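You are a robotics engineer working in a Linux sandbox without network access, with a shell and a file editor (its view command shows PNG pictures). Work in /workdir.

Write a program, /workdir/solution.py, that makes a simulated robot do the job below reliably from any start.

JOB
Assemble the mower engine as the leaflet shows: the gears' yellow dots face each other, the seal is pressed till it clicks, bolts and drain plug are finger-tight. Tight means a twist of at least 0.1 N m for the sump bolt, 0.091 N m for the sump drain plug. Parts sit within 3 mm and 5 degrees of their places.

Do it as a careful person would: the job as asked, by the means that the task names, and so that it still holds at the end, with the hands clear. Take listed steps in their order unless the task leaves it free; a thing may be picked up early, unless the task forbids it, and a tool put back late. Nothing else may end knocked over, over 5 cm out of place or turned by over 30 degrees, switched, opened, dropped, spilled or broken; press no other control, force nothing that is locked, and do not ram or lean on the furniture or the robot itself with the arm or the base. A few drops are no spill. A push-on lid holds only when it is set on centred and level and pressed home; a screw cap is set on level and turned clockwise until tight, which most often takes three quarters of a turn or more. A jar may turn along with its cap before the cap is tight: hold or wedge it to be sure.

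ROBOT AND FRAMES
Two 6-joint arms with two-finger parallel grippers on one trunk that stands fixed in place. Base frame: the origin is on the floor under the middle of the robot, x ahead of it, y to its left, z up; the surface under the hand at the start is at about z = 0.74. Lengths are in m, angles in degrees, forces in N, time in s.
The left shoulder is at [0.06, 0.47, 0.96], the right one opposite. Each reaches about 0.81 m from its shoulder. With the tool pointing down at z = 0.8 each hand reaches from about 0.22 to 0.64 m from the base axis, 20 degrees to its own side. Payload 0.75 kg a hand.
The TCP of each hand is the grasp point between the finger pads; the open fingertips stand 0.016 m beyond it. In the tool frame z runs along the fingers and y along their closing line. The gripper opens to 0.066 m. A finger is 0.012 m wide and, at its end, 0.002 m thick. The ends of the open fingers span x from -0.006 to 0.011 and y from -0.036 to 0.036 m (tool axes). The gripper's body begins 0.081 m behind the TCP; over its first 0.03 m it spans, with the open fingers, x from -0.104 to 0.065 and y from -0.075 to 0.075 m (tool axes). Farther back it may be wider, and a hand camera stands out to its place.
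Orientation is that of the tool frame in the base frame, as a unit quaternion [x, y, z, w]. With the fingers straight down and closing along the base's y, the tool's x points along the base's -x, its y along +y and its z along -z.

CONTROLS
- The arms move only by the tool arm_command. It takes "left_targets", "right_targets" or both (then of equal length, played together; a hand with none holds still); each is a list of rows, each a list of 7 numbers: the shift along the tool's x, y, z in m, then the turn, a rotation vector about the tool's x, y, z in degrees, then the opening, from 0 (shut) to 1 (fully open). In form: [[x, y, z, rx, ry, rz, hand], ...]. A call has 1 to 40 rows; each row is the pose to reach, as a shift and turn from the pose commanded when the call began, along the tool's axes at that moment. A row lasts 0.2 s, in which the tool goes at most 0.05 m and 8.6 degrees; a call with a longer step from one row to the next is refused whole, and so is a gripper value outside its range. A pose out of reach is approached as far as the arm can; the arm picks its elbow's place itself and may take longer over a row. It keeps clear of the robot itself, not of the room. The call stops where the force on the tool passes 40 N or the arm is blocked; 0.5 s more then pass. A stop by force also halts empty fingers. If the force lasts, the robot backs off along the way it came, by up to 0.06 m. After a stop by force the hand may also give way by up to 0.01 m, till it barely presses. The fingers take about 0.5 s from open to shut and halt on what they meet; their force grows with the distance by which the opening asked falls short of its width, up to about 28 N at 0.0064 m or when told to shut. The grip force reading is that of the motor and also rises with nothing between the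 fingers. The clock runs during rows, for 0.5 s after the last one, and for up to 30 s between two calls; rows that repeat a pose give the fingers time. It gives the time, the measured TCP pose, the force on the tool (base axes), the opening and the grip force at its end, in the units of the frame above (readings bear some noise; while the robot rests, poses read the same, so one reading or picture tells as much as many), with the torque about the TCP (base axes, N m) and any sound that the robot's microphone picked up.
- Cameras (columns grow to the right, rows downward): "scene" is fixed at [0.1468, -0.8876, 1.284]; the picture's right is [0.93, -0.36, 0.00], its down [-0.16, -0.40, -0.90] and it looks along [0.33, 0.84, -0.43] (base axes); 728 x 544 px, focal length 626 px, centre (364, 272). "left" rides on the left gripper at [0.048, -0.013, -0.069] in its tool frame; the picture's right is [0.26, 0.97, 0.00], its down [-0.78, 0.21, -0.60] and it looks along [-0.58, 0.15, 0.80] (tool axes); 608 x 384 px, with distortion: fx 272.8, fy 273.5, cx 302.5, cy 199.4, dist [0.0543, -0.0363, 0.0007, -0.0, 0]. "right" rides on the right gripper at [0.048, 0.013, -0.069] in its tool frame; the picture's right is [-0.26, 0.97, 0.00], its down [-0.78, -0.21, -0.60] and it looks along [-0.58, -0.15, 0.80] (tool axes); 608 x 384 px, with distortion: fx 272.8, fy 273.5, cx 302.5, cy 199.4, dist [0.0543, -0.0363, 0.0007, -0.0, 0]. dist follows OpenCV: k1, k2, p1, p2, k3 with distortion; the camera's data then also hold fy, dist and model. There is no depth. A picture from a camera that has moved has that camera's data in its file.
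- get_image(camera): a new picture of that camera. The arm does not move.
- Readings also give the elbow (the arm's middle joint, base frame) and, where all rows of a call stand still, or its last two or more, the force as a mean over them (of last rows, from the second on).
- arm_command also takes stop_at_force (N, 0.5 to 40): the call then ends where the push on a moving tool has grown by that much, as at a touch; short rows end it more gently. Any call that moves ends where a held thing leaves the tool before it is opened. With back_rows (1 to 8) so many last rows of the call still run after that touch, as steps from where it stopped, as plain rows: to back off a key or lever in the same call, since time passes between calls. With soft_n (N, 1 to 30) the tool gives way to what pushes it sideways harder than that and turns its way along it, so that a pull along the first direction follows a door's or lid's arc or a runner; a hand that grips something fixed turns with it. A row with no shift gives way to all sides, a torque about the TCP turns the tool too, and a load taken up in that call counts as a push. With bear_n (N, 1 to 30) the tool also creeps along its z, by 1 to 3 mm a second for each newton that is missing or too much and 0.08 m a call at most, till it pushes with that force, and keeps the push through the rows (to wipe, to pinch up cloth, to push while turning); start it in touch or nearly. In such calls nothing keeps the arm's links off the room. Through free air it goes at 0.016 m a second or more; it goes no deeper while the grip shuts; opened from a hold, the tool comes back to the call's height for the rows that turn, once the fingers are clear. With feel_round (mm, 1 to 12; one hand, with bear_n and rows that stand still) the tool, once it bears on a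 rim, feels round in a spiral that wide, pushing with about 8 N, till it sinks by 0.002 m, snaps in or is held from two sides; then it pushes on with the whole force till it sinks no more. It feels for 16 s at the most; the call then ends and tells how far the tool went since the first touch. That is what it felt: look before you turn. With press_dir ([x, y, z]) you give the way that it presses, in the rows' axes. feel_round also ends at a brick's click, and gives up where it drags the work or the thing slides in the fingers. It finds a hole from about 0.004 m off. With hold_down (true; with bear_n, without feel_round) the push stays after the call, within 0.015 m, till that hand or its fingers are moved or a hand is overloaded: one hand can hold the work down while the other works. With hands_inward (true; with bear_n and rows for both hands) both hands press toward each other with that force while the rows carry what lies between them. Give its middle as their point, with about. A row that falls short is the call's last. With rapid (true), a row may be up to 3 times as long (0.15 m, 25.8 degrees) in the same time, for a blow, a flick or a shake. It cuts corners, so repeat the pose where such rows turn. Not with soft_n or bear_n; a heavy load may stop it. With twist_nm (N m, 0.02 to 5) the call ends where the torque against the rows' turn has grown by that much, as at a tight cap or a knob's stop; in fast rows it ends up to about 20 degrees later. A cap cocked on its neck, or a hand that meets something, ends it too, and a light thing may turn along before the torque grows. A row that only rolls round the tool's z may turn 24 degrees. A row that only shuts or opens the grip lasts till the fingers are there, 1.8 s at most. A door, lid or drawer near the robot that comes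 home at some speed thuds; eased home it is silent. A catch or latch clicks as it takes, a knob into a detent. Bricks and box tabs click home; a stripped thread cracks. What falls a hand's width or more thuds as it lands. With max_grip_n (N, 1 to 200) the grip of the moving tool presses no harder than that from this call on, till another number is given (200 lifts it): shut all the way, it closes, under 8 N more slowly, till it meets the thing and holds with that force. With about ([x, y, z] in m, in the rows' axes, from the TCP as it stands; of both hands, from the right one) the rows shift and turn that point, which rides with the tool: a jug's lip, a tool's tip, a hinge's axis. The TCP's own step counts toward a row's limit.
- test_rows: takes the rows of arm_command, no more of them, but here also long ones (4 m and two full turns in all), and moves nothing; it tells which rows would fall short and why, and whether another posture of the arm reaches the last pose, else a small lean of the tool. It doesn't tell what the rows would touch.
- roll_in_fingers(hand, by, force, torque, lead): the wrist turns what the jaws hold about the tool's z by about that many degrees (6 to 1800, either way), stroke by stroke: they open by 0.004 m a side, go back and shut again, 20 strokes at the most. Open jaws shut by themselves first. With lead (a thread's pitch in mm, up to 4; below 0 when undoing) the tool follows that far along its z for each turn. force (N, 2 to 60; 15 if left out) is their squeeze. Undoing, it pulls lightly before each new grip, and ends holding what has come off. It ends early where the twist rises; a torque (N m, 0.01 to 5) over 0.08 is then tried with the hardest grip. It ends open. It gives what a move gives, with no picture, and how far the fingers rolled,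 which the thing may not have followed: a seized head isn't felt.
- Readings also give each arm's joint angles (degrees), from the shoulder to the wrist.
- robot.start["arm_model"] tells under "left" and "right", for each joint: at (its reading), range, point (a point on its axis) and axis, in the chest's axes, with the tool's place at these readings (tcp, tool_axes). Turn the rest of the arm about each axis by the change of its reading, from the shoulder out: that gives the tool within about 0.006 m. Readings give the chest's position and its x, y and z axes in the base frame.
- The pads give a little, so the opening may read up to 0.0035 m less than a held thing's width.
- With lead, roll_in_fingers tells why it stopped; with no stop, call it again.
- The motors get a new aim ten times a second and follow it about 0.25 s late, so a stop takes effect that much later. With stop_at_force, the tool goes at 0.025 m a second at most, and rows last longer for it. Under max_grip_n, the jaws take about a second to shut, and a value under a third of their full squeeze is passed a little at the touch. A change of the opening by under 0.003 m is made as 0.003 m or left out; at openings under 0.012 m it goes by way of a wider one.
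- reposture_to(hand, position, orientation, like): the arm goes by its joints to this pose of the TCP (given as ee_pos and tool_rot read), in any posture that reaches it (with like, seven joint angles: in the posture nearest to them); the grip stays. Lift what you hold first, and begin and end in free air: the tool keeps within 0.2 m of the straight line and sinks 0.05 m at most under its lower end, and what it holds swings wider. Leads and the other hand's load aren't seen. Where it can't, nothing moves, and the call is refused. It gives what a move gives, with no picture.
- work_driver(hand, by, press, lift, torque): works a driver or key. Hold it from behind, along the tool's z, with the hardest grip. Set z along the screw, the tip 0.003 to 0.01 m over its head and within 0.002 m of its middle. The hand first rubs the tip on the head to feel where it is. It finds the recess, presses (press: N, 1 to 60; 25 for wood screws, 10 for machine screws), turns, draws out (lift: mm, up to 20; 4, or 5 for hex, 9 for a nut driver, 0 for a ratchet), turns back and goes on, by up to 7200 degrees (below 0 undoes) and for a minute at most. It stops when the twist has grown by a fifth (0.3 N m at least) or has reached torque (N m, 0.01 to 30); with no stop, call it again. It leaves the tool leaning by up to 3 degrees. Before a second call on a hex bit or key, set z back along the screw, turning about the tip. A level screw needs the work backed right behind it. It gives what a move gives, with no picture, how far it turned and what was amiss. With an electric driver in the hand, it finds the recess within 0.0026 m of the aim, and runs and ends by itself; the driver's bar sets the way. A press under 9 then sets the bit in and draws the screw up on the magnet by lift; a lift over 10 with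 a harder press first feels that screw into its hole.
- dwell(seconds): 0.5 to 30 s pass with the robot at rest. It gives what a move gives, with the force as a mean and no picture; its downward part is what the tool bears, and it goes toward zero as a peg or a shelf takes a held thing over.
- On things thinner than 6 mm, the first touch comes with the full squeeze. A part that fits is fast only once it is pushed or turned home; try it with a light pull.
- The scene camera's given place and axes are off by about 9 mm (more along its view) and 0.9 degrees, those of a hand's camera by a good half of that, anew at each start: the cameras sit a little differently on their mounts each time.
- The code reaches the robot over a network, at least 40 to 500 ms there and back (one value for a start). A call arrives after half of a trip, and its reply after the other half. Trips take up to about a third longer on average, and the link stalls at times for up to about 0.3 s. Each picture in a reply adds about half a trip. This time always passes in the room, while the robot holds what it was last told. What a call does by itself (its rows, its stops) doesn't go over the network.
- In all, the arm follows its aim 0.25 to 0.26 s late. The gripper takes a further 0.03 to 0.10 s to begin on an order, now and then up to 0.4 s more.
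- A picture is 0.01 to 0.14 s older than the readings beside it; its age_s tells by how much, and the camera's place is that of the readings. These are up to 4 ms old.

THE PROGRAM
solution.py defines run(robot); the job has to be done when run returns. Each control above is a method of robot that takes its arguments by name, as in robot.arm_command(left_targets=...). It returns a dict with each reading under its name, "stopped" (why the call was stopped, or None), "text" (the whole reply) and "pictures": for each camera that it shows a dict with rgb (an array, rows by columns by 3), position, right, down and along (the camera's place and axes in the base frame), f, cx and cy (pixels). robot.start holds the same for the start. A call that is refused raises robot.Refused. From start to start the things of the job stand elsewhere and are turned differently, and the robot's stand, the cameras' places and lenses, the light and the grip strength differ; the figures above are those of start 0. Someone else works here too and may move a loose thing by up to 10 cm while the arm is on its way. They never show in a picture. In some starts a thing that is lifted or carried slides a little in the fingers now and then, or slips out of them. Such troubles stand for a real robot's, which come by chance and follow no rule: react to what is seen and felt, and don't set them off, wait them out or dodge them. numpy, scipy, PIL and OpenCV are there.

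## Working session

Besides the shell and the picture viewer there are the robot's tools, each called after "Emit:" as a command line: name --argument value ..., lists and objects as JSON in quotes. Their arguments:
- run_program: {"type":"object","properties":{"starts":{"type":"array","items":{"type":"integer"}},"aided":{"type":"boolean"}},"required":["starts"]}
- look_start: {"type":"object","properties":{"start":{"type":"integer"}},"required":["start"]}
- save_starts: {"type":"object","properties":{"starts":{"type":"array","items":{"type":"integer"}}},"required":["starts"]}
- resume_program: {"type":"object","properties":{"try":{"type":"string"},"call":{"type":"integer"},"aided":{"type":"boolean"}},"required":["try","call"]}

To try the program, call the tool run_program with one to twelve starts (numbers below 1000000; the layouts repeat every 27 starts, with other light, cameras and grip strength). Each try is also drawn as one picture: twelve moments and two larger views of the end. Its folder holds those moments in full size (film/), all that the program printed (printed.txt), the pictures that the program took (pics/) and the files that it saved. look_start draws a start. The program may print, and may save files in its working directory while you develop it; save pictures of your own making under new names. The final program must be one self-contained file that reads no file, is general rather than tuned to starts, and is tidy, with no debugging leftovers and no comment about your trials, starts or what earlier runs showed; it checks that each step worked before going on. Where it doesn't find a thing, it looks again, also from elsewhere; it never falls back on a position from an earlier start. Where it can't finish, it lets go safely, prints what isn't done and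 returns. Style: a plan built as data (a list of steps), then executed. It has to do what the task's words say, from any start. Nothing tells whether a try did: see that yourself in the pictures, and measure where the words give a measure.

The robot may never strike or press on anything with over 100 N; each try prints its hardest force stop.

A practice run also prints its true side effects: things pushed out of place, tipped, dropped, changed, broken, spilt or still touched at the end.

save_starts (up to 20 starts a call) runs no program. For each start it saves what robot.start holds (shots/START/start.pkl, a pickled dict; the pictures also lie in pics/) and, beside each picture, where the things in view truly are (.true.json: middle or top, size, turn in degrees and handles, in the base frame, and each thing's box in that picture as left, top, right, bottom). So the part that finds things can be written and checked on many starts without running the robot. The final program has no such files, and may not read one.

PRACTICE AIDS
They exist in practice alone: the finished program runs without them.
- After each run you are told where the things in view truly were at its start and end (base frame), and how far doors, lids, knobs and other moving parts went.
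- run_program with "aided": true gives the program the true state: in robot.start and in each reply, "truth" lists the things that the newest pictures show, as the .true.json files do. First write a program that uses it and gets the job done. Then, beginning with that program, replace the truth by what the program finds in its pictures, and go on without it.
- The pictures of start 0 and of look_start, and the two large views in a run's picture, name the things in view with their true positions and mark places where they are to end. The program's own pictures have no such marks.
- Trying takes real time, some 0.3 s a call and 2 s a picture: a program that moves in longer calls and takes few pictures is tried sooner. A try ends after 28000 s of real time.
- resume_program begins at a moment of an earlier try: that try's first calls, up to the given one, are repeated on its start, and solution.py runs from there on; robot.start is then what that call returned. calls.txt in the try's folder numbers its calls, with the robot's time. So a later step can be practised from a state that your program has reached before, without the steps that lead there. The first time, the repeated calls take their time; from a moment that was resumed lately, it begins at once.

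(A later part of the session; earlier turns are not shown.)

View /workdir/runs/004_start0/film.png

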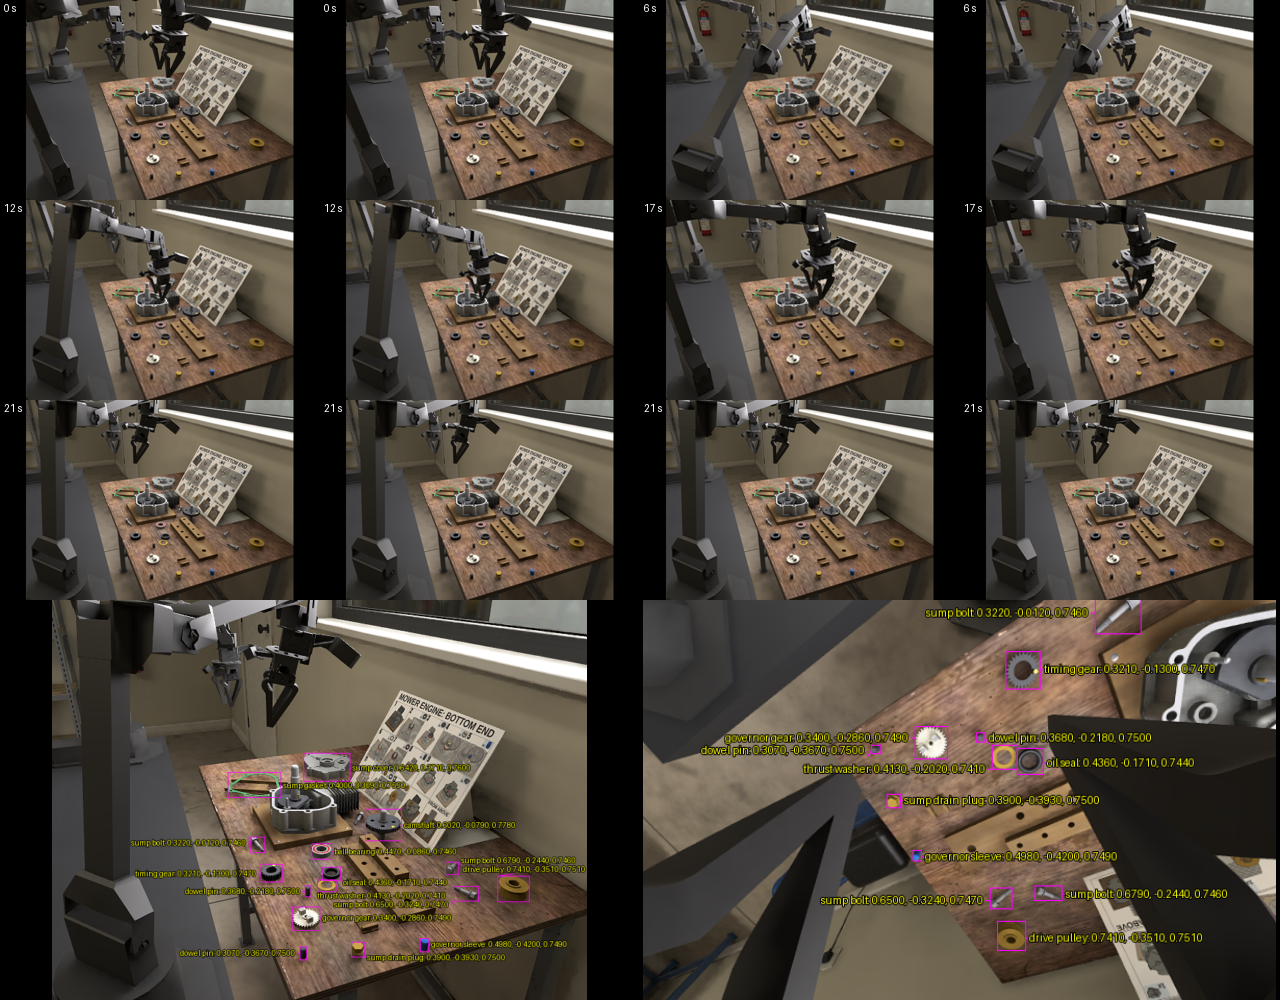

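Emit:
save_starts --starts '[27,28,54,1009]'

```text
shots/27: start.pkl, pics/000_scene.true.json, pics/000_right.true.json, pics/000_left.true.json
shots/28: start.pkl, pics/000_scene.true.json, pics/000_right.true.json, pics/000_left.true.json
shots/54: start.pkl, pics/000_scene.true.json, pics/000_right.true.json, pics/000_left.true.json
shots/1009: start.pkl, pics/000_scene.true.json, pics/000_right.true.json, pics/000_left.true.json
```

```bash
cd /workdir; python3 -c "
import json,pickle,numpy as np
for s in (0,27,54,1,28,10,1009):
    t=json.load(open(f'shots/{s}/pics/000_scene.true.json'))['things']
    d=pickle.load(open(f'shots/{s}/start.pkl','rb'))
    print(s,[(x['name'][:6],x['centre'],x['yaw']) for x in t[:4]],d['left_ee_pos'],d['right_ee_pos'],d['pictures']['scene']['position'],d['pictures']['scene']['f'], d['chest position'])
d=pickle.load(open('shots/0/start.pkl','rb'))
for h in ('left','right'):
    m=d['arm_model'][h]; P=np.array(m['point'])
    print(np.linalg.norm(np.diff(np.vstack([P,m['tcp']]),axis=0),axis=1))
"
```

```text
0 [('timing', [0.321, -0.13, 0.747], 56.0), ('camsha', [0.602, -0.079, 0.778], 105.0), ('govern', [0.34, -0.286, 0.749], 101.0), ('govern', [0.498, -0.42, 0.749], 20.0)] [0.2878, -0.0105, 1.0149] [0.3568, -0.3529, 1.1009] [ 0.1468 -0.8876  1.284 ] 626.2 [0.0, -0.0, 0.9601]
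27 [('timing', [0.321, -0.13, 0.747], 56.0), ('camsha', [0.602, -0.079, 0.778], 105.0), ('govern', [0.34, -0.286, 0.749], 101.0), ('govern', [0.498, -0.42, 0.749], 20.0)] [0.3487, 0.0507, 1.015] [0.377, -0.4007, 1.099] [-0.0295 -0.8334  1.2313] 656.6 [0.0, -0.0, 0.96]
54 [('timing', [0.321, -0.13, 0.747], 56.0), ('camsha', [0.602, -0.078, 0.778], 105.0), ('govern', [0.34, -0.286, 0.749], 102.0), ('govern', [0.499, -0.419, 0.749], 20.0)] [0.2878, 0.0002, 1.0148] [0.3526, -0.3971, 1.1335] [-0.0484 -0.7692  1.3612] 747.3 [0.0, 0.0, 0.96]
1 [('timing', [0.268, -0.02, 0.747], 146.0), ('camsha', [0.479, -0.296, 0.783], -35.0), ('govern', [0.266, -0.188, 0.749], 84.0), ('govern', [0.324, -0.109, 0.749], 46.0)] [0.3145, 0.1623, 1.0588] [0.331, -0.1222, 1.0516] [ 0.0783 -0.7688  1.2918] 713.1 [-0.0002, -0.0001, 0.9602]
28 [('timing', [0.268, -0.02, 0.747], 146.0), ('camsha', [0.479, -0.296, 0.783], -35.0), ('govern', [0.266, -0.188, 0.749], 84.0), ('govern', [0.324, -0.109, 0.749], 46.0)] [0.3204, 0.1494, 1.0598] [0.2794, -0.0738, 1.0894] [ 0.0097 -0.7728  1.2078] 612.4 [-0.0002, -0.0001, 0.96]
10 [('timing', [0.308, -0.041, 0.747], -95.0), ('camsha', [0.709, -0.293, 0.778], -25.0), ('govern', [0.327, -0.219, 0.749], 57.0), ('govern', [0.621, -0.147, 0.749], -141.0)] [0.3307, 0.1232, 1.0167] [0.3199, -0.1488, 1.0543] [ 0.0135 -0.8094  1.2627] 612.6 [0.0001, -0.0, 0.96]
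1009 [('timing', [0.308, -0.041, 0.747], -95.0), ('camsha', [0.709, -0.293, 0.778], -25.0), ('govern', [0.327, -0.218, 0.749], 57.0), ('govern', [0.621, -0.147, 0.749], -141.0)] [0.3389, 0.0983, 1.0167] [0.3195, -0.1506, 1.0172] [ 0.0137 -0.8135  1.2511] 613.9 [0.0, 0.0, 0.9601]
[0.0481     0.         0.30587844 0.20001695 0.0999993  0.10471853
 0.09501779]
[0.048      0.         0.30580644 0.20003575 0.09992927 0.10470926
 0.09500658]
```

```bash
mkdir -p /workdir/dev; cd /workdir
cat > dev/x0.py <<'EOF'
import numpy as np, os, sys, time, pickle
from scipy.spatial.transform import Rotation as Ro
np.set_printoptions(precision=4, suppress=True, linewidth=200)
SH = {'left': np.array([0.06, 0.47, 0.96]), 'right': np.array([0.06, -0.47, 0.96])}
def down(yaw=0, pitch=0, roll=0):
    return Ro.from_euler('z', yaw, degrees=True).as_matrix() @ Ro.from_euler('y', -pitch, degrees=True).as_matrix() @ np.diag([-1., 1, -1]) @ Ro.from_euler('z', roll, degrees=True).as_matrix()
def radial(h, p):
    d = np.array(p) - SH[h]; return np.degrees(np.arctan2(d[1], d[0]))
class B:
    def __init__(s, robot):
        s.robot = robot; s.r = robot.start; s.g = {h: min(1,robot.start[h+'_gripper_width']/0.066) for h in SH}; s.log = []
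    def pose(s, h):
        return np.array(s.r[h+'_ee_pos']), Ro.from_quat(s.r[h+'_tool_rot']).as_matrix()
    def rel(s, h, d, rv=(0,0,0), g=None, step=0.03, hold=0, **kw):
        if g is not None: s.g[h] = g
        d = np.array(d, float); rv = np.array(rv, float)
        n = int(max(np.linalg.norm(d)/step, np.linalg.norm(rv)/7)) + 1
        rows = [[*(d*(i+1)/n), *(rv*(i+1)/n), s.g[h]] for i in range(n)]
        rows += [rows[-1]]*hold
        s.r = s.robot.arm_command(**{h+'_targets': [[float(x) for x in r] for r in rows]}, **kw)
        return s.r
    def go(s, h, p, R, g=None, n=1, quiet=False, **kw):
        for i in range(n):
            p0, R0 = s.pose(h)
            s.rel(h, R0.T @ (np.array(p) - p0), Ro.from_matrix(R0.T @ R).as_rotvec(degrees=True), g, **kw)
            pp, RR = s.pose(h)
            if not quiet: print(h, 'err', np.round((pp-p)*1000,1), np.round(Ro.from_matrix(RR@R.T).as_rotvec(degrees=True),2), s.r['stopped'], s.r[h+'_joint angles'], s.extra())
        return s.r
    def extra(s):
        return ' | '.join(l for l in s.r['text'].split('\n') if not l.startswith(('t:', 'left_', 'right_', 'chest', 'left joints', 'right joints')))
    def pic(s, cam, tag=''):
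        r = s.robot.get_image(camera=cam); p = r['pictures'][cam]
        s.log.append(dict(tag=tag, cam=cam, pic=p, r={k: v for k, v in s.r.items() if k not in ('pictures',)}, truth=r.get('truth')))
        return p
    def save(s):
        pickle.dump(s.log, open('log.pkl', 'wb'))
EOF
cat > solution.py <<'EOF'
import sys; sys.path.insert(0,'/workdir/dev')
from x0 import *
def run(robot):
    b = B(robot)
    h='left'
    b.go(h,[0.45,0.15,1.0],down(-30,15))
    b.pic(h)
    for p,yaw,pit in (([0.62,0.16,0.97],-20,45),([0.66,0.10,0.95],-25,55),([0.63,0.04,0.95],-30,55),([0.62,0.12,0.90],-25,45),([0.60,0.04,0.90],-30,45)):
        b.go(h,p,down(yaw,pit)); b.pic(h)
    b.go(h,[0.45,0.15,1.0],down(-30,15))
    for p,yaw,pit in (([0.44,0.12,0.93],-40,0),([0.47,0.1,0.91],-40,-15),([0.40,0.16,0.90],-40,0),([0.44,0.12,0.90],-40,20)):
        b.go(h,p,down(yaw,pit)); b.pic(h)
    b.go(h,[0.35,0.35,1.0],down(-10,0))
    h='right'
    b.go(h,[0.45,-0.2,1.0],down(30,15))
    for p,yaw,pit in (([0.62,-0.14,0.97],25,45),([0.66,-0.08,0.95],25,55),([0.63,-0.02,0.95],30,55),([0.62,-0.10,0.90],25,45),([0.60,-0.03,0.90],30,45)):
        b.go(h,p,down(yaw,pit)); b.pic(h)
    b.save()
EOF
```

```text
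(no output)
```

Emit:
run_program --starts '[0]' --aided true

```text
start 0: the program ran to its end; ended at 32 s after 33 calls; force stops 0; side effects: none; picture: runs/006_start0/film.png
truly, at the start (base frame, m): timing gear middle [0.321, -0.13, 0.747], turned 56.0 degrees; camshaft middle [0.602, -0.079, 0.778], turned 105.0 degrees; governor gear middle [0.34, -0.286, 0.749], turned 101.0 degrees; governor sleeve middle [0.498, -0.42, 0.749], turned 20.0 degrees; thrust washer middle [0.413, -0.202, 0.741], turned 61.0 degrees; ball bearing middle [0.447, -0.086, 0.746], turned 23.0 degrees; dowel pin middle [0.307, -0.367, 0.75], turned 51.0 degrees; dowel pin middle [0.368, -0.218, 0.75], turned 77.0 degrees; sump gasket middle [0.4, 0.309, 0.755], turned -119.0 degrees; sump cover middle [0.642, 0.371, 0.76], turned 68.0 degrees; drive pulley middle [0.741, -0.351, 0.751], turned -69.0 degrees; oil seal middle [0.436, -0.171, 0.744], turned 70.0 degrees; sump drain plug middle [0.39, -0.393, 0.75], turned 127.0 degrees; sump bolt middle [0.679, -0.244, 0.746], turned -24.0 degrees; sump bolt middle [0.322, -0.012, 0.746], turned -134.0 degrees; sump bolt middle [0.65, -0.324, 0.747], turned 106.0 degrees
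truly, at the end (base frame, m): timing gear middle [0.321, -0.13, 0.747], turned 56.0 degrees; camshaft middle [0.602, -0.079, 0.778], turned 105.0 degrees; governor gear middle [0.34, -0.286, 0.749], turned 101.0 degrees; governor sleeve middle [0.498, -0.42, 0.749], turned 20.0 degrees; thrust washer middle [0.413, -0.202, 0.741], turned 61.0 degrees; ball bearing middle [0.447, -0.086, 0.746], turned 23.0 degrees; dowel pin middle [0.307, -0.367, 0.75], turned 51.0 degrees; dowel pin middle [0.368, -0.218, 0.75], turned 77.0 degrees; sump gasket middle [0.4, 0.309, 0.755], turned -119.0 degrees; sump cover middle [0.642, 0.371, 0.76], turned 68.0 degrees; drive pulley middle [0.741, -0.351, 0.751], turned -69.0 degrees; oil seal middle [0.436, -0.171, 0.744], turned 70.0 degrees; sump drain plug middle [0.39, -0.393, 0.75], turned 127.0 degrees; sump bolt middle [0.679, -0.244, 0.746], turned -24.0 degrees; sump bolt middle [0.322, -0.012, 0.746], turned -134.0 degrees; sump bolt middle [0.65, -0.324, 0.747], turned 106.0 degrees
left err [ 0.   1.1 -6.9] [0.05 0.97 0.53] None [40.1, 19.8, 0.0, 76.9, -2.2, 69.3, 11.2] 
left err [-4.3  0.   9.2] [-0.48  0.29 -0.41] None [31.5, 30.7, 0.0, 72.1, -13.5, 33.5, 19.5] 
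left err [ 0.8  0.4 -1.2] [ 0.31  0.01 -0.11] None [33.6, 44.2, 0.0, 59.3, -18.4, 23.1, 21.8] 
left err [-0.2 -2.2  2.8] [-0.45 -0.77  0.1 ] None [39.4, 46.1, 0.0, 55.4, -19.3, 24.2, 23.0] 
left err [  4.5  -0.4 -17.9] [ 0.66  0.71 -0.04] None [33.7, 43.2, 0.0, 68.9, -14.7, 25.0, 19.4] 
left err [-2.5 -1.1 15.9] [-0.45 -0.84 -0.08] None [41.0, 45.7, 0.0, 58.2, -15.1, 31.6, 20.5] 
left err [ 2.5 -0.4 -6.7] [0.27 0.31 0.23] None [40.3, 20.1, 0.0, 76.5, -2.9, 69.0, 11.2] 
left err [-0.8  4.3  6.9] [-0.45 -0.57  0.12] None [42.3, 33.1, 0.0, 65.0, 0.0, 81.3, 2.4] 
left err [-5.7  3.  10.9] [-2.6  -3.18 -0.08] None [42.1, 59.8, 0.0, 19.2, 0.3, 111.9, 2.1] left hand out of reach, approached as far as the arm can: row 3 (row 3: the arm is stretched; short by 0.011 m and 4.0 degrees)
left err [ -3.2  -0.5 -11.3] [ 1.02  1.46 -0.24] None [42.6, 26.4, 0.0, 86.0, 0.3, 69.4, 2.2] 
left err [ 0.4  0.3 -1. ] [-0.27 -0.11  0.2 ] None [43.0, 23.6, 0.0, 90.9, -1.5, 45.3, 4.0] 
left err [4.1 2.3 2.9] [-1.03 -1.29 -0.1 ] None [21.5, -7.9, 0.0, 110.0, 0.5, 76.3, 11.3] 
right err [-3.  -2.6 -1.4] [-0.39  0.4  -0.35] None [35.3, 12.8, 0.0, 86.3, -1.8, 66.6, 6.2] 
right err [ 0.   1.9 -1.9] [-0.01  0.28  0.53] None [32.0, 34.3, 0.0, 68.1, -8.1, 33.4, 11.3] 
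right err [0.3 0.2 0.6] [-0.15  0.21 -0.05] None [35.4, 47.1, 0.0, 53.4, -19.5, 26.7, 23.6] 
right err [4.4 0.4 1.3] [-0.17 -0.46 -0.08] None [40.6, 50.8, 0.0, 46.5, -18.6, 29.2, 22.2] 
right err [  0.6   0.6 -16. ] [-0.47  0.75 -0.12] None [35.7, 44.7, 0.0, 65.5, -16.7, 27.2, 22.6] 
right err [-2.5 -0.1 16.3] [ 0.94 -0.87  0.16] None [41.6, 47.0, 0.0, 55.7, -15.0, 32.5, 20.9]
```

```bash
cd /workdir; cat > dev/mont.py <<'EOF'
import sys,glob
from PIL import Image, ImageDraw
def mont(files,out,cols=3,scale=1.0,rot=False,crop=None):
    ims=[]
    for f in files:
        im=Image.open(f).convert('RGB') if isinstance(f,str) else Image.fromarray(f)
        if crop: im=im.crop(crop)
        if rot: im=im.rotate(180)
        if scale!=1: im=im.resize((int(im.width*scale),int(im.height*scale)),Image.LANCZOS)
        if isinstance(f,str): ImageDraw.Draw(im).text((3,3),f.split('/')[-1],fill=(255,255,0))
        ims.append(im)
    w=max(i.width for i in ims);h=max(i.height for i in ims)
    W=Image.new('RGB',(w*min(cols,len(ims)),h*((len(ims)+cols-1)//cols)))
    for k,im in enumerate(ims): W.paste(im,((k%cols)*w,(k//cols)*h))
    W.save(out)
if __name__=='__main__':
    mont(sys.argv[4:],sys.argv[1],int(sys.argv[2]),float(sys.argv[3]))
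EOF
ls runs/006_start0/pics | grep png | tr '\n' ' '; python3 -c "
import sys; sys.path.insert(0,'dev')
from mont import *
f=sorted(glob.glob('runs/006_start0/pics/0*.png'))[3:]
mont(f,'v/a.png',3,1,rot=True)"
```

```text
000_left.png 000_right.png 000_scene.png 002_left.png 004_left.png 007_left.png 009_left.png 011_left.png 013_left.png 017_left.png 019_left.png 021_left.png 024_left.png 029_right.png 031_right.png 033_right.png 035_right.png 038_right.png 
```

View /workdir/v/a.png

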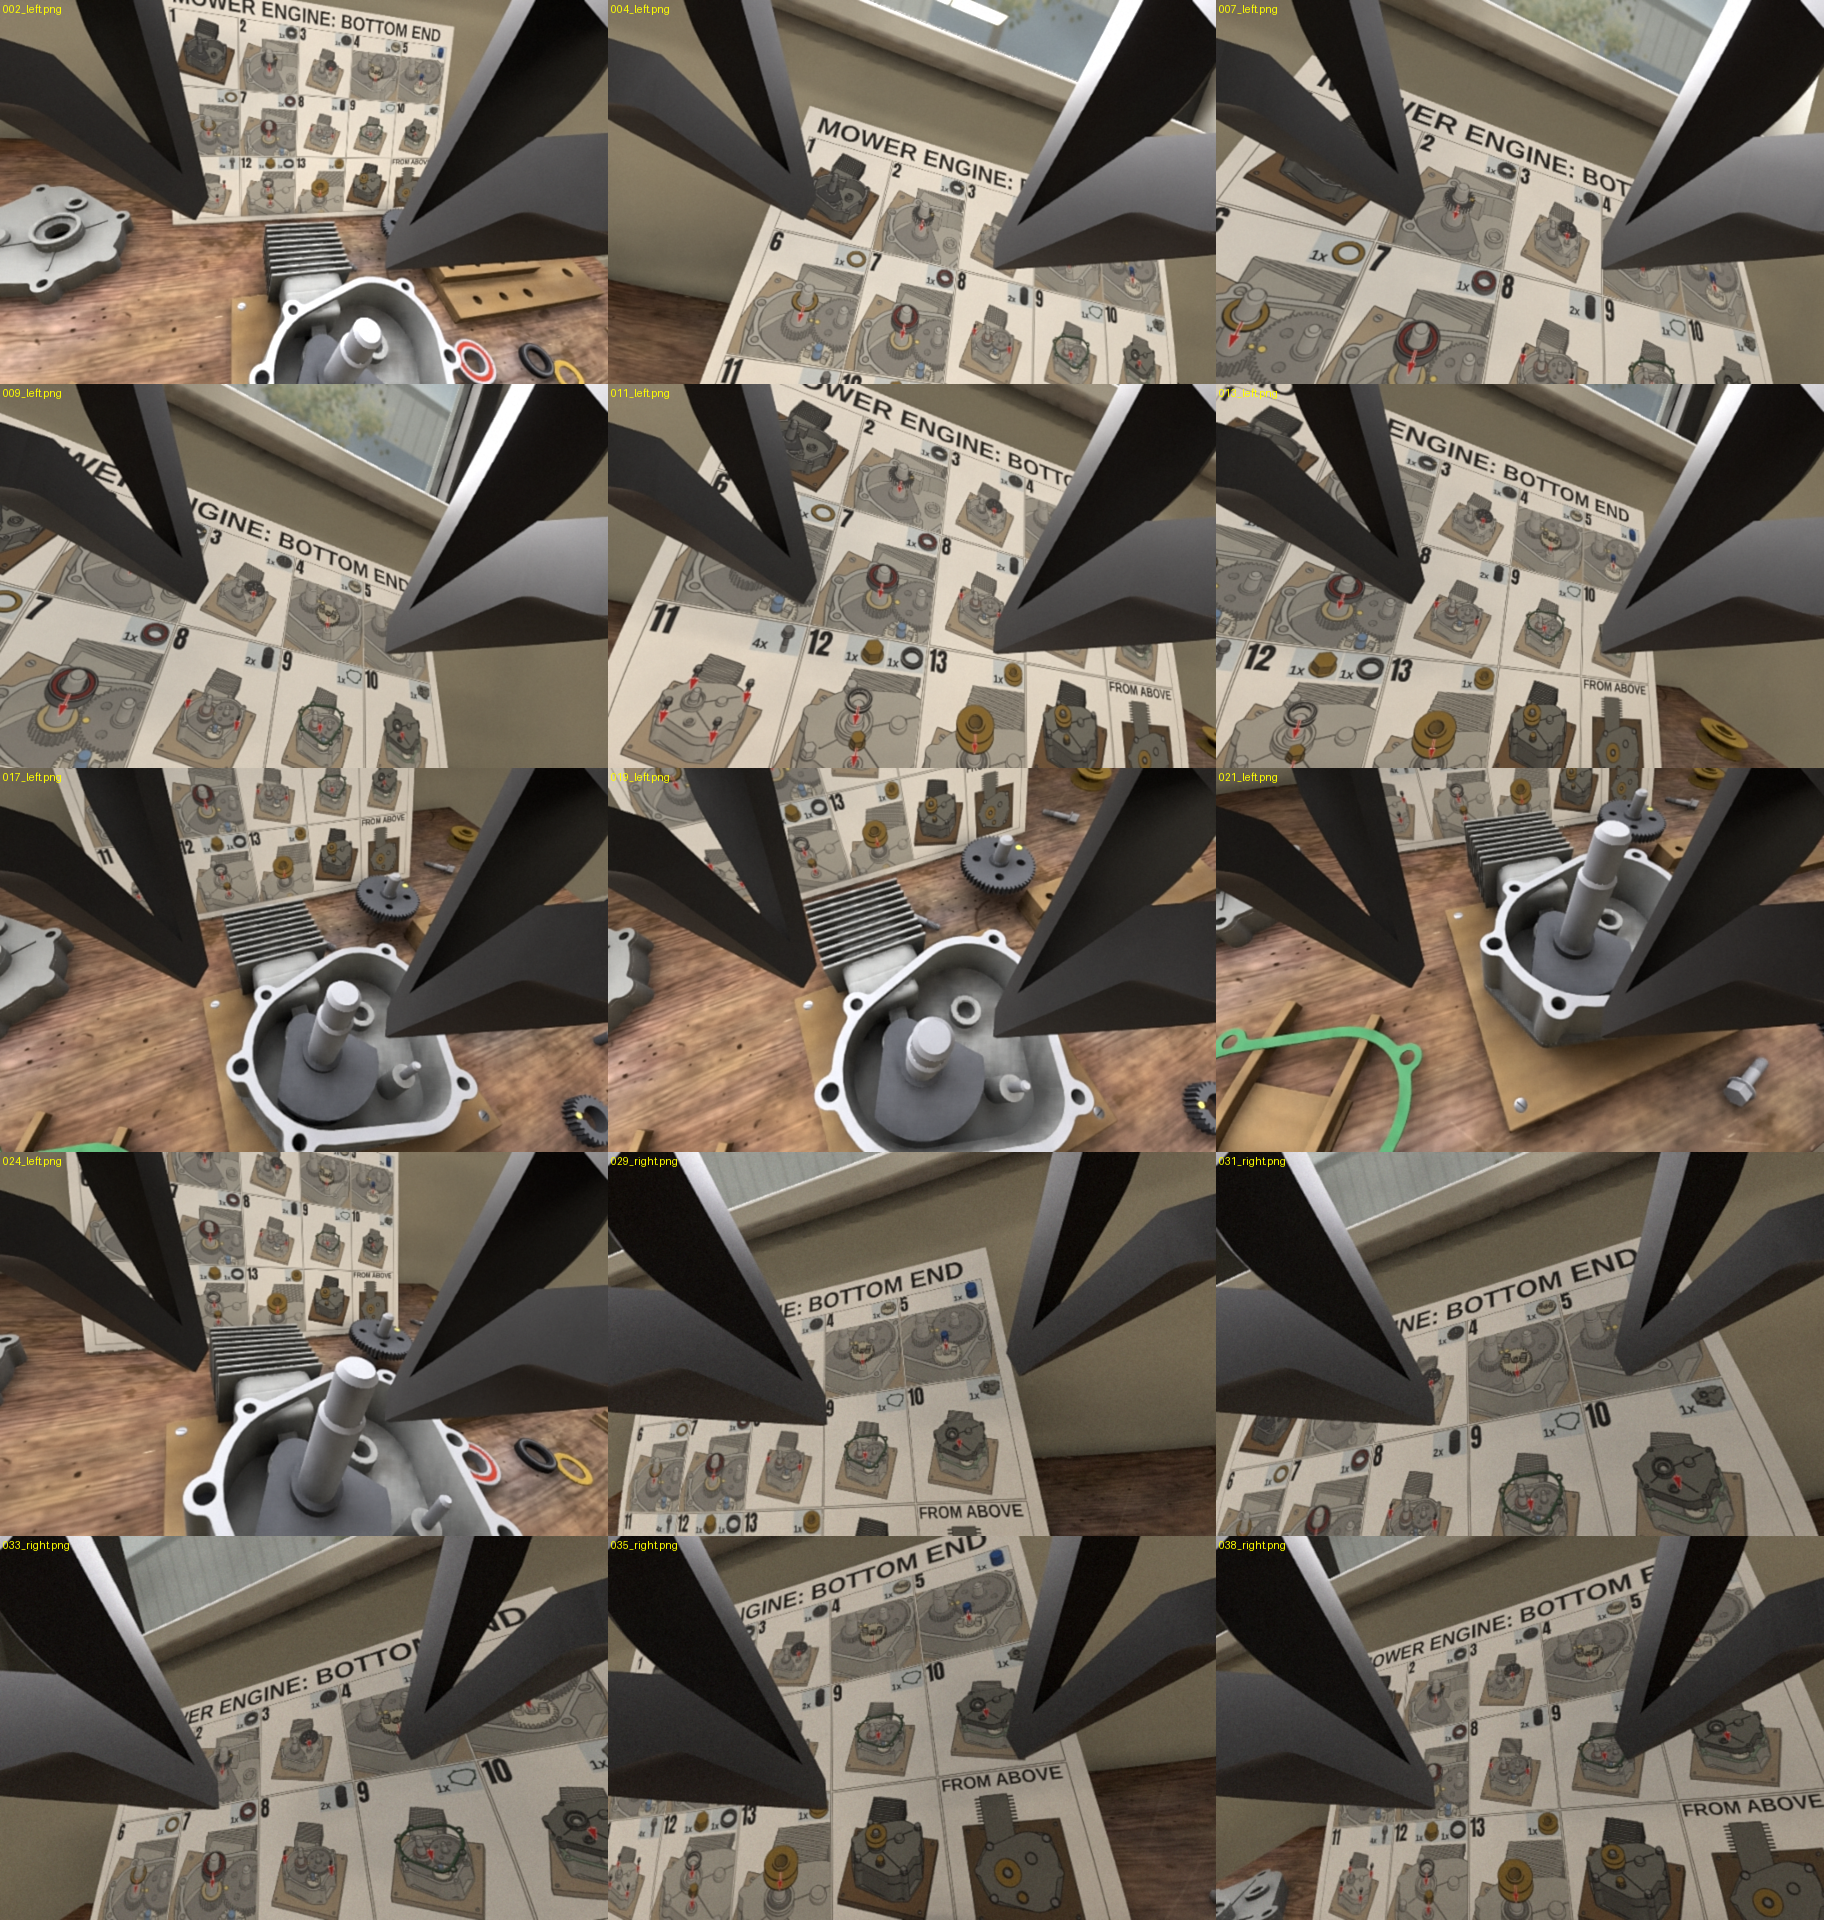

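```bash
cd /workdir
cat > dev/kin.py <<'EOF'
import numpy as np
from scipy.spatial.transform import Rotation as Ro
SH = {'left': np.array([0.06, 0.47, 0.96]), 'right': np.array([0.06, -0.47, 0.96])}
SG = {'left': -1.0, 'right': 1.0}
UP, FORE, HAND, BEND = np.hypot(0.3, 0.06), 0.3, 0.19972, np.arctan2(0.06, 0.3)
C = np.array([[0, 0, 1.], [0, 1, 0], [-1, 0, 0]])
def rx(a): c, s = np.cos(a), np.sin(a); return np.array([[1, 0, 0], [0, c, -s], [0, s, c]])
def ry(a): c, s = np.cos(a), np.sin(a); return np.array([[c, 0, s], [0, 1, 0], [-s, 0, c]])
def rz(a): c, s = np.cos(a), np.sin(a); return np.array([[c, -s, 0], [s, c, 0], [0, 0, 1]])
def chain(h, q):
    s = SG[h]; A = rz(s*q[0])
    el = SH[h] + A @ ry(q[1] + BEND) @ [0, 0, UP]
    B = A @ ry(q[1] + q[2] - np.pi/2); w = el + B[:, 0]*FORE
    D = B @ rx(s*q[3]); E = D @ ry(q[4]); F = E @ rx(s*q[5])
    axes = np.array([[0, 0, s], A[:, 1], A[:, 1], s*B[:, 0], D[:, 1], s*E[:, 0]])
    pts = np.array([SH[h], SH[h], el, w, w, w])
    return w + F[:, 0]*HAND, F @ C, axes, pts
def fk(h, q): return chain(h, q)[:2]
def ik(h, p, R, near=None):
    s = SG[h]; w = p - R[:, 2]*HAND - SH[h]
    psi = np.arctan2(w[1], w[0]); d = np.linalg.norm(w)
    if d > UP + FORE: return None
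    a = np.arccos((UP**2 + d*d - FORE**2)/(2*UP*d)); b = np.arccos((UP**2 + FORE**2 - d*d)/(2*UP*FORE))
    q2 = np.arctan2(np.hypot(w[0], w[1]), w[2]) - a - BEND; q3 = np.pi - b + BEND
    M = (rz(psi) @ ry(q2 + q3 - np.pi/2)).T @ R @ C.T
    q5 = np.arccos(np.clip(M[0, 0], -1, 1)); q4 = np.arctan2(M[1, 0], -M[2, 0]); q6 = np.arctan2(M[0, 1], M[0, 2])
    if abs(q4) > np.pi/2 + 0.6: q4 -= np.sign(q4)*np.pi; q5 = -q5; q6 -= np.sign(q6)*np.pi
    return np.array([s*psi, q2, q3, s*q4, q5, s*q6])
def readq(r, h):
    q = np.array(r[h+'_joint angles']); return np.radians(q[[0, 1, 3, 4, 5, 6]])
def fineq(r, h):
    q = readq(r, h); p = np.array(r[h+'_ee_pos']); R = Ro.from_quat(r[h+'_tool_rot']).as_matrix(); el = np.array(r[h+'_elbow'])
    pp, RR, ax, pt = chain(h, q)
    Jp = np.cross(ax, pp - pt).T; Je = np.cross(ax, pt[2] - pt).T; Je[:, 2:] = 0
    A = np.vstack([Jp/1e-4, ax.T/1.2e-3, Je/1e-4, np.eye(6)/6e-4])
    b = np.r_[(p - pp)/1e-4, Ro.from_matrix(R @ RR.T).as_rotvec()/1.2e-3, (el - pt[2])/1e-4, np.zeros(6)]
    return q + np.linalg.lstsq(A, b, rcond=None)[0]
EOF
python3 -c "
import sys; sys.path.insert(0,'dev')
from kin import *; import pickle
np.set_printoptions(precision=2,suppress=True)
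for e in pickle.load(open('runs/006_start0/log.pkl','rb'))[::2]:
    h=e['cam'];r=e['r'];q=readq(r,h);p,R=fk(h,q);Rr=Ro.from_quat(r[h+'_tool_rot']).as_matrix()
    qf=fineq(r,h)
    print((p-r[h+'_ee_pos'])*1e3,Ro.from_matrix(R@Rr.T).as_rotvec(degrees=True),np.degrees(ik(h,p,R)-q),np.degrees(qf-q),(fk(h,qf)[0]-r[h+'_ee_pos'])*1e3, Rr.T@(e['pic']['position']-r[h+'_ee_pos'])*1e3)
"
cat > solution.py <<'EOF'
import sys; sys.path.insert(0,'/workdir/dev')
from x0 import *
import kin
def run(robot):
    b = B(robot); rng=np.random.default_rng(1); D=[]
    for h,p0 in (('left',[0.42,0.2,0.95]),('right',[0.42,-0.25,0.9])):
        R=down(radial(h,p0),10); p=np.array(p0)
        b.r=robot.reposture_to(hand=h,position=p0,orientation=Ro.from_matrix(R).as_quat().tolist())
        print(b.extra(), b.pose(h)[0]-p)
        qc=kin.ik(h,p,R)
        def step(dq,hold=0,n=None):
            nonlocal qc,p,R
            qc=qc+np.radians(dq); p1,R1=kin.fk(h,qc)
            b.rel(h,R.T@(p1-p),Ro.from_matrix(R.T@R1).as_rotvec(degrees=True),hold=hold); p,R=p1,R1
            D.append((h,qc.copy(),kin.fineq(b.r,h),b.r[h+'_contact_force'],b.r[h+'_wrist_torque'],b.r['t']))
        for k,d in enumerate([2,0,0]+[.15]*3+[-.15]*12+[0,0]+[.15]*12+[-2,0,0,4,-2]):
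            step(np.ones(6)*d*np.array([1,-1,1,1,1,1]))
        b.r=robot.dwell(seconds=10); D.append((h,qc.copy(),kin.fineq(b.r,h),b.r[h+'_contact_force'],b.r[h+'_wrist_torque'],b.r['t']))
        q0=qc.copy()
        for k in range(25):
            step(np.degrees(q0-qc)+rng.uniform(-1,1,6)*[10,7,7,10,10,20]-[0,5,3,0,0,0])
        if h=='left': b.go(h,[0.35,0.35,1.0],down(-10,0))
    pickle.dump(D,open('D.pkl','wb'))
EOF
```

```text
[ 0.41 -0.48  0.19] [-0.1   0.03 -0.02] [-0.  0. -0. -0.  0. -0.] [-0.01 -0.02  0.06 -0.01  0.06 -0.  ] [ 0.16 -0.11 -0.03] [ 47.41 -11.8  -70.52]
[ 0.22 -0.02 -0.77] [-0.02  0.09  0.07] [ 0. -0.  0. -0.  0.  0.] [-0.01 -0.09  0.05  0.01 -0.   -0.02] [0.16 0.11 0.03] [ 46.47 -12.09 -69.75]
[-0.15 -0.23 -1.09] [ 0.02  0.11 -0.06] [ 0. -0.  0. -0.  0.  0.] [-0.02 -0.09  0.   -0.01  0.01  0.  ] [ 0.06 -0.06 -0.04] [ 46.74 -12.21 -70.41]
[ 0.37  0.32 -0.33] [ 0.05  0.12 -0.02] [ 0.  0. -0.  0.  0. -0.] [ 0.05 -0.06  0.03  0.   -0.01  0.01] [0.03 0.02 0.06] [ 47.31 -11.84 -70.61]
[-0.16 -0.38 -0.6 ] [-0.01  0.06 -0.05] [ 0.  0. -0. -0.  0.  0.] [-0.03 -0.11  0.04 -0.03  0.01  0.01] [-0.04 -0.06  0.05] [ 51.47 -11.69 -67.71]
[ 0.37 -0.01 -0.61] [-0.14  0.04  0.12] [ 0. -0.  0. -0. -0.  0.] [ 0.03 -0.06  0.    0.    0.03  0.04] [ 0.14  0.19 -0.07] [ 46.46  11.61 -69.95]
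[-0.54  0.53 -0.06] [-0.01  0.03  0.02] [ 0. -0. -0.  0.  0. -0.] [-0.04  0.01 -0.02 -0.03  0.    0.  ] [-0.14  0.09  0.  ] [ 46.96  11.89 -70.44]
[0.3  0.44 0.32] [-0.04 -0.04  0.03] [ 0.  0. -0. -0. -0.  0.] [-0.01 -0.02  0.06  0.02  0.04  0.01] [ 0.19  0.12 -0.02] [ 46.85  11.53 -69.73]
```

Emit:
run_program --starts '[0,1,2]'

```text
start 0: the program ran to its end; ended at 165 s after 129 calls; force stops 0; side effects: none; picture: runs/007_start0/film.png
truly, at the start (base frame, m): timing gear middle [0.321, -0.13, 0.747], turned 56.0 degrees; camshaft middle [0.602, -0.079, 0.778], turned 105.0 degrees; governor gear middle [0.34, -0.286, 0.749], turned 101.0 degrees; governor sleeve middle [0.498, -0.42, 0.749], turned 20.0 degrees; thrust washer middle [0.413, -0.202, 0.741], turned 61.0 degrees; ball bearing middle [0.447, -0.086, 0.746], turned 23.0 degrees; dowel pin middle [0.307, -0.367, 0.75], turned 51.0 degrees; dowel pin middle [0.368, -0.218, 0.75], turned 77.0 degrees; sump gasket middle [0.4, 0.309, 0.755], turned -119.0 degrees; sump cover middle [0.642, 0.371, 0.76], turned 68.0 degrees; drive pulley middle [0.741, -0.351, 0.751], turned -69.0 degrees; oil seal middle [0.436, -0.171, 0.744], turned 70.0 degrees; sump drain plug middle [0.39, -0.393, 0.75], turned 127.0 degrees; sump bolt middle [0.679, -0.244, 0.746], turned -24.0 degrees; sump bolt middle [0.322, -0.012, 0.746], turned -134.0 degrees; sump bolt middle [0.65, -0.324, 0.747], turned 106.0 degrees
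truly, at the end (base frame, m): timing gear middle [0.321, -0.13, 0.747], turned 56.0 degrees; camshaft middle [0.602, -0.079, 0.778], turned 105.0 degrees; governor gear middle [0.34, -0.286, 0.749], turned 101.0 degrees; governor sleeve middle [0.498, -0.42, 0.749], turned 20.0 degrees; thrust washer middle [0.413, -0.202, 0.741], turned 61.0 degrees; ball bearing middle [0.447, -0.086, 0.746], turned 23.0 degrees; dowel pin middle [0.307, -0.367, 0.75], turned 51.0 degrees; dowel pin middle [0.368, -0.218, 0.75], turned 77.0 degrees; sump gasket middle [0.4, 0.309, 0.755], turned -119.0 degrees; sump cover middle [0.642, 0.371, 0.76], turned 68.0 degrees; drive pulley middle [0.741, -0.351, 0.751], turned -69.0 degrees; oil seal middle [0.436, -0.171, 0.744], turned 70.0 degrees; sump drain plug middle [0.39, -0.393, 0.75], turned 127.0 degrees; sump bolt middle [0.679, -0.244, 0.746], turned -24.0 degrees; sump bolt middle [0.322, -0.012, 0.746], turned -134.0 degrees; sump bolt middle [0.65, -0.324, 0.747], turned 106.0 degrees
 [-0.0014  0.0003 -0.0126]
left err [-0.4 -3.7 -4.1] [-0.39  0.84 -0.21] None [22.7, -6.4, 0.0, 109.7, 0.7, 77.4, 12.3] 
 [ 0.0001 -0.0013 -0.0014]

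start 1: the program ran to its end; ended at 178 s after 129 calls; force stops 0; side effects: none; picture: runs/007_start1/film.png
truly, at the start (base frame, m): timing gear middle [0.268, -0.02, 0.747], turned 146.0 degrees; camshaft middle [0.479, -0.296, 0.783], turned -35.0 degrees; governor gear middle [0.266, -0.188, 0.749], turned 84.0 degrees; governor sleeve middle [0.324, -0.109, 0.749], turned 46.0 degrees; thrust washer middle [0.394, -0.019, 0.741], turned 170.0 degrees; ball bearing middle [0.285, -0.327, 0.746], turned -164.0 degrees; dowel pin middle [0.655, -0.212, 0.75], turned -88.0 degrees; dowel pin middle [0.268, 0.037, 0.75], turned -26.0 degrees; sump gasket middle [0.347, 0.395, 0.755], turned -71.0 degrees; sump cover middle [0.592, 0.433, 0.76], turned 168.0 degrees; drive pulley middle [0.365, -0.357, 0.751], turned -158.0 degrees; oil seal middle [0.258, 0.113, 0.744], turned -28.0 degrees; sump drain plug middle [0.483, -0.041, 0.75], turned -172.0 degrees; sump bolt middle [0.537, -0.012, 0.747], turned -143.0 degrees; sump bolt middle [0.502, 0.209, 0.747], turned -70.0 degrees; sump bolt middle [0.552, 0.061, 0.747], turned 61.0 degrees
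truly, at the end (base frame, m): timing gear middle [0.268, -0.02, 0.747], turned 146.0 degrees; camshaft middle [0.479, -0.296, 0.783], turned -35.0 degrees; governor gear middle [0.266, -0.188, 0.749], turned 84.0 degrees; governor sleeve middle [0.324, -0.109, 0.749], turned 46.0 degrees; thrust washer middle [0.394, -0.019, 0.741], turned 170.0 degrees; ball bearing middle [0.285, -0.327, 0.746], turned -164.0 degrees; dowel pin middle [0.655, -0.212, 0.75], turned -88.0 degrees; dowel pin middle [0.268, 0.037, 0.75], turned -26.0 degrees; sump gasket middle [0.347, 0.395, 0.755], turned -71.0 degrees; sump cover middle [0.592, 0.433, 0.76], turned 168.0 degrees; drive pulley middle [0.365, -0.357, 0.751], turned -158.0 degrees; oil seal middle [0.258, 0.113, 0.744], turned -28.0 degrees; sump drain plug middle [0.483, -0.041, 0.75], turned -172.0 degrees; sump bolt middle [0.537, -0.012, 0.747], turned -143.0 degrees; sump bolt middle [0.502, 0.209, 0.747], turned -70.0 degrees; sump bolt middle [0.552, 0.061, 0.747], turned 61.0 degrees
 [-0.0011 -0.0001 -0.0021]
left err [ 1.4  0.8 -8.6] [-0.03  0.92 -0.1 ] None [22.0, -6.1, 0.0, 110.3, 0.4, 76.7, 11.8] 
 [-0.0018 -0.0013 -0.0121]

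start 2: the program ran to its end; ended at 156 s after 129 calls; force stops 0; side effects: none; picture: runs/007_start2/film.png
truly, at the start (base frame, m): timing gear middle [0.366, 0.011, 0.747], turned 128.0 degrees; camshaft middle [0.592, -0.572, 0.778], turned 169.0 degrees; governor gear middle [0.492, -0.551, 0.749], turned 103.0 degrees; governor sleeve middle [0.657, -0.268, 0.749], turned -7.0 degrees; thrust washer middle [0.468, -0.425, 0.741], turned -84.0 degrees; ball bearing middle [0.358, -0.104, 0.746], turned 103.0 degrees; dowel pin middle [0.468, -0.319, 0.75], turned 141.0 degrees; dowel pin middle [0.646, -0.129, 0.75], turned -119.0 degrees; sump gasket middle [0.457, 0.203, 0.755], turned -91.0 degrees; sump cover middle [0.669, 0.211, 0.76], turned -73.0 degrees; drive pulley middle [0.403, -0.397, 0.751], turned 83.0 degrees; oil seal middle [0.4, -0.237, 0.744], turned -160.0 degrees; sump drain plug middle [0.379, -0.297, 0.75], turned 109.0 degrees; sump bolt middle [0.71, -0.402, 0.746], turned -1.0 degrees; sump bolt middle [0.363, -0.495, 0.746], turned 129.0 degrees; sump bolt middle [0.511, -0.204, 0.747], turned 164.0 degrees
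truly, at the end (base frame, m): timing gear middle [0.366, 0.011, 0.747], turned 128.0 degrees; camshaft middle [0.592, -0.572, 0.778], turned 169.0 degrees; governor gear middle [0.492, -0.551, 0.749], turned 103.0 degrees; governor sleeve middle [0.657, -0.268, 0.749], turned -7.0 degrees; thrust washer middle [0.468, -0.425, 0.741], turned -84.0 degrees; ball bearing middle [0.358, -0.104, 0.746], turned 103.0 degrees; dowel pin middle [0.468, -0.319, 0.75], turned 141.0 degrees; dowel pin middle [0.646, -0.129, 0.75], turned -119.0 degrees; sump gasket middle [0.457, 0.203, 0.755], turned -91.0 degrees; sump cover middle [0.669, 0.211, 0.76], turned -73.0 degrees; drive pulley middle [0.403, -0.397, 0.751], turned 83.0 degrees; oil seal middle [0.4, -0.237, 0.744], turned -160.0 degrees; sump drain plug middle [0.379, -0.297, 0.75], turned 109.0 degrees; sump bolt middle [0.71, -0.402, 0.746], turned -1.0 degrees; sump bolt middle [0.363, -0.495, 0.746], turned 129.0 degrees; sump bolt middle [0.511, -0.204, 0.747], turned 164.0 degrees
 [-0.0012  0.0004 -0.0131]
left err [-2.7 -0.4 -5.1] [0.34 1.24 0.02] None [22.6, -6.7, 0.0, 110.2, 0.2, 77.7, 12.5] 
 [-0.0016 -0.0006 -0.0013]
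```

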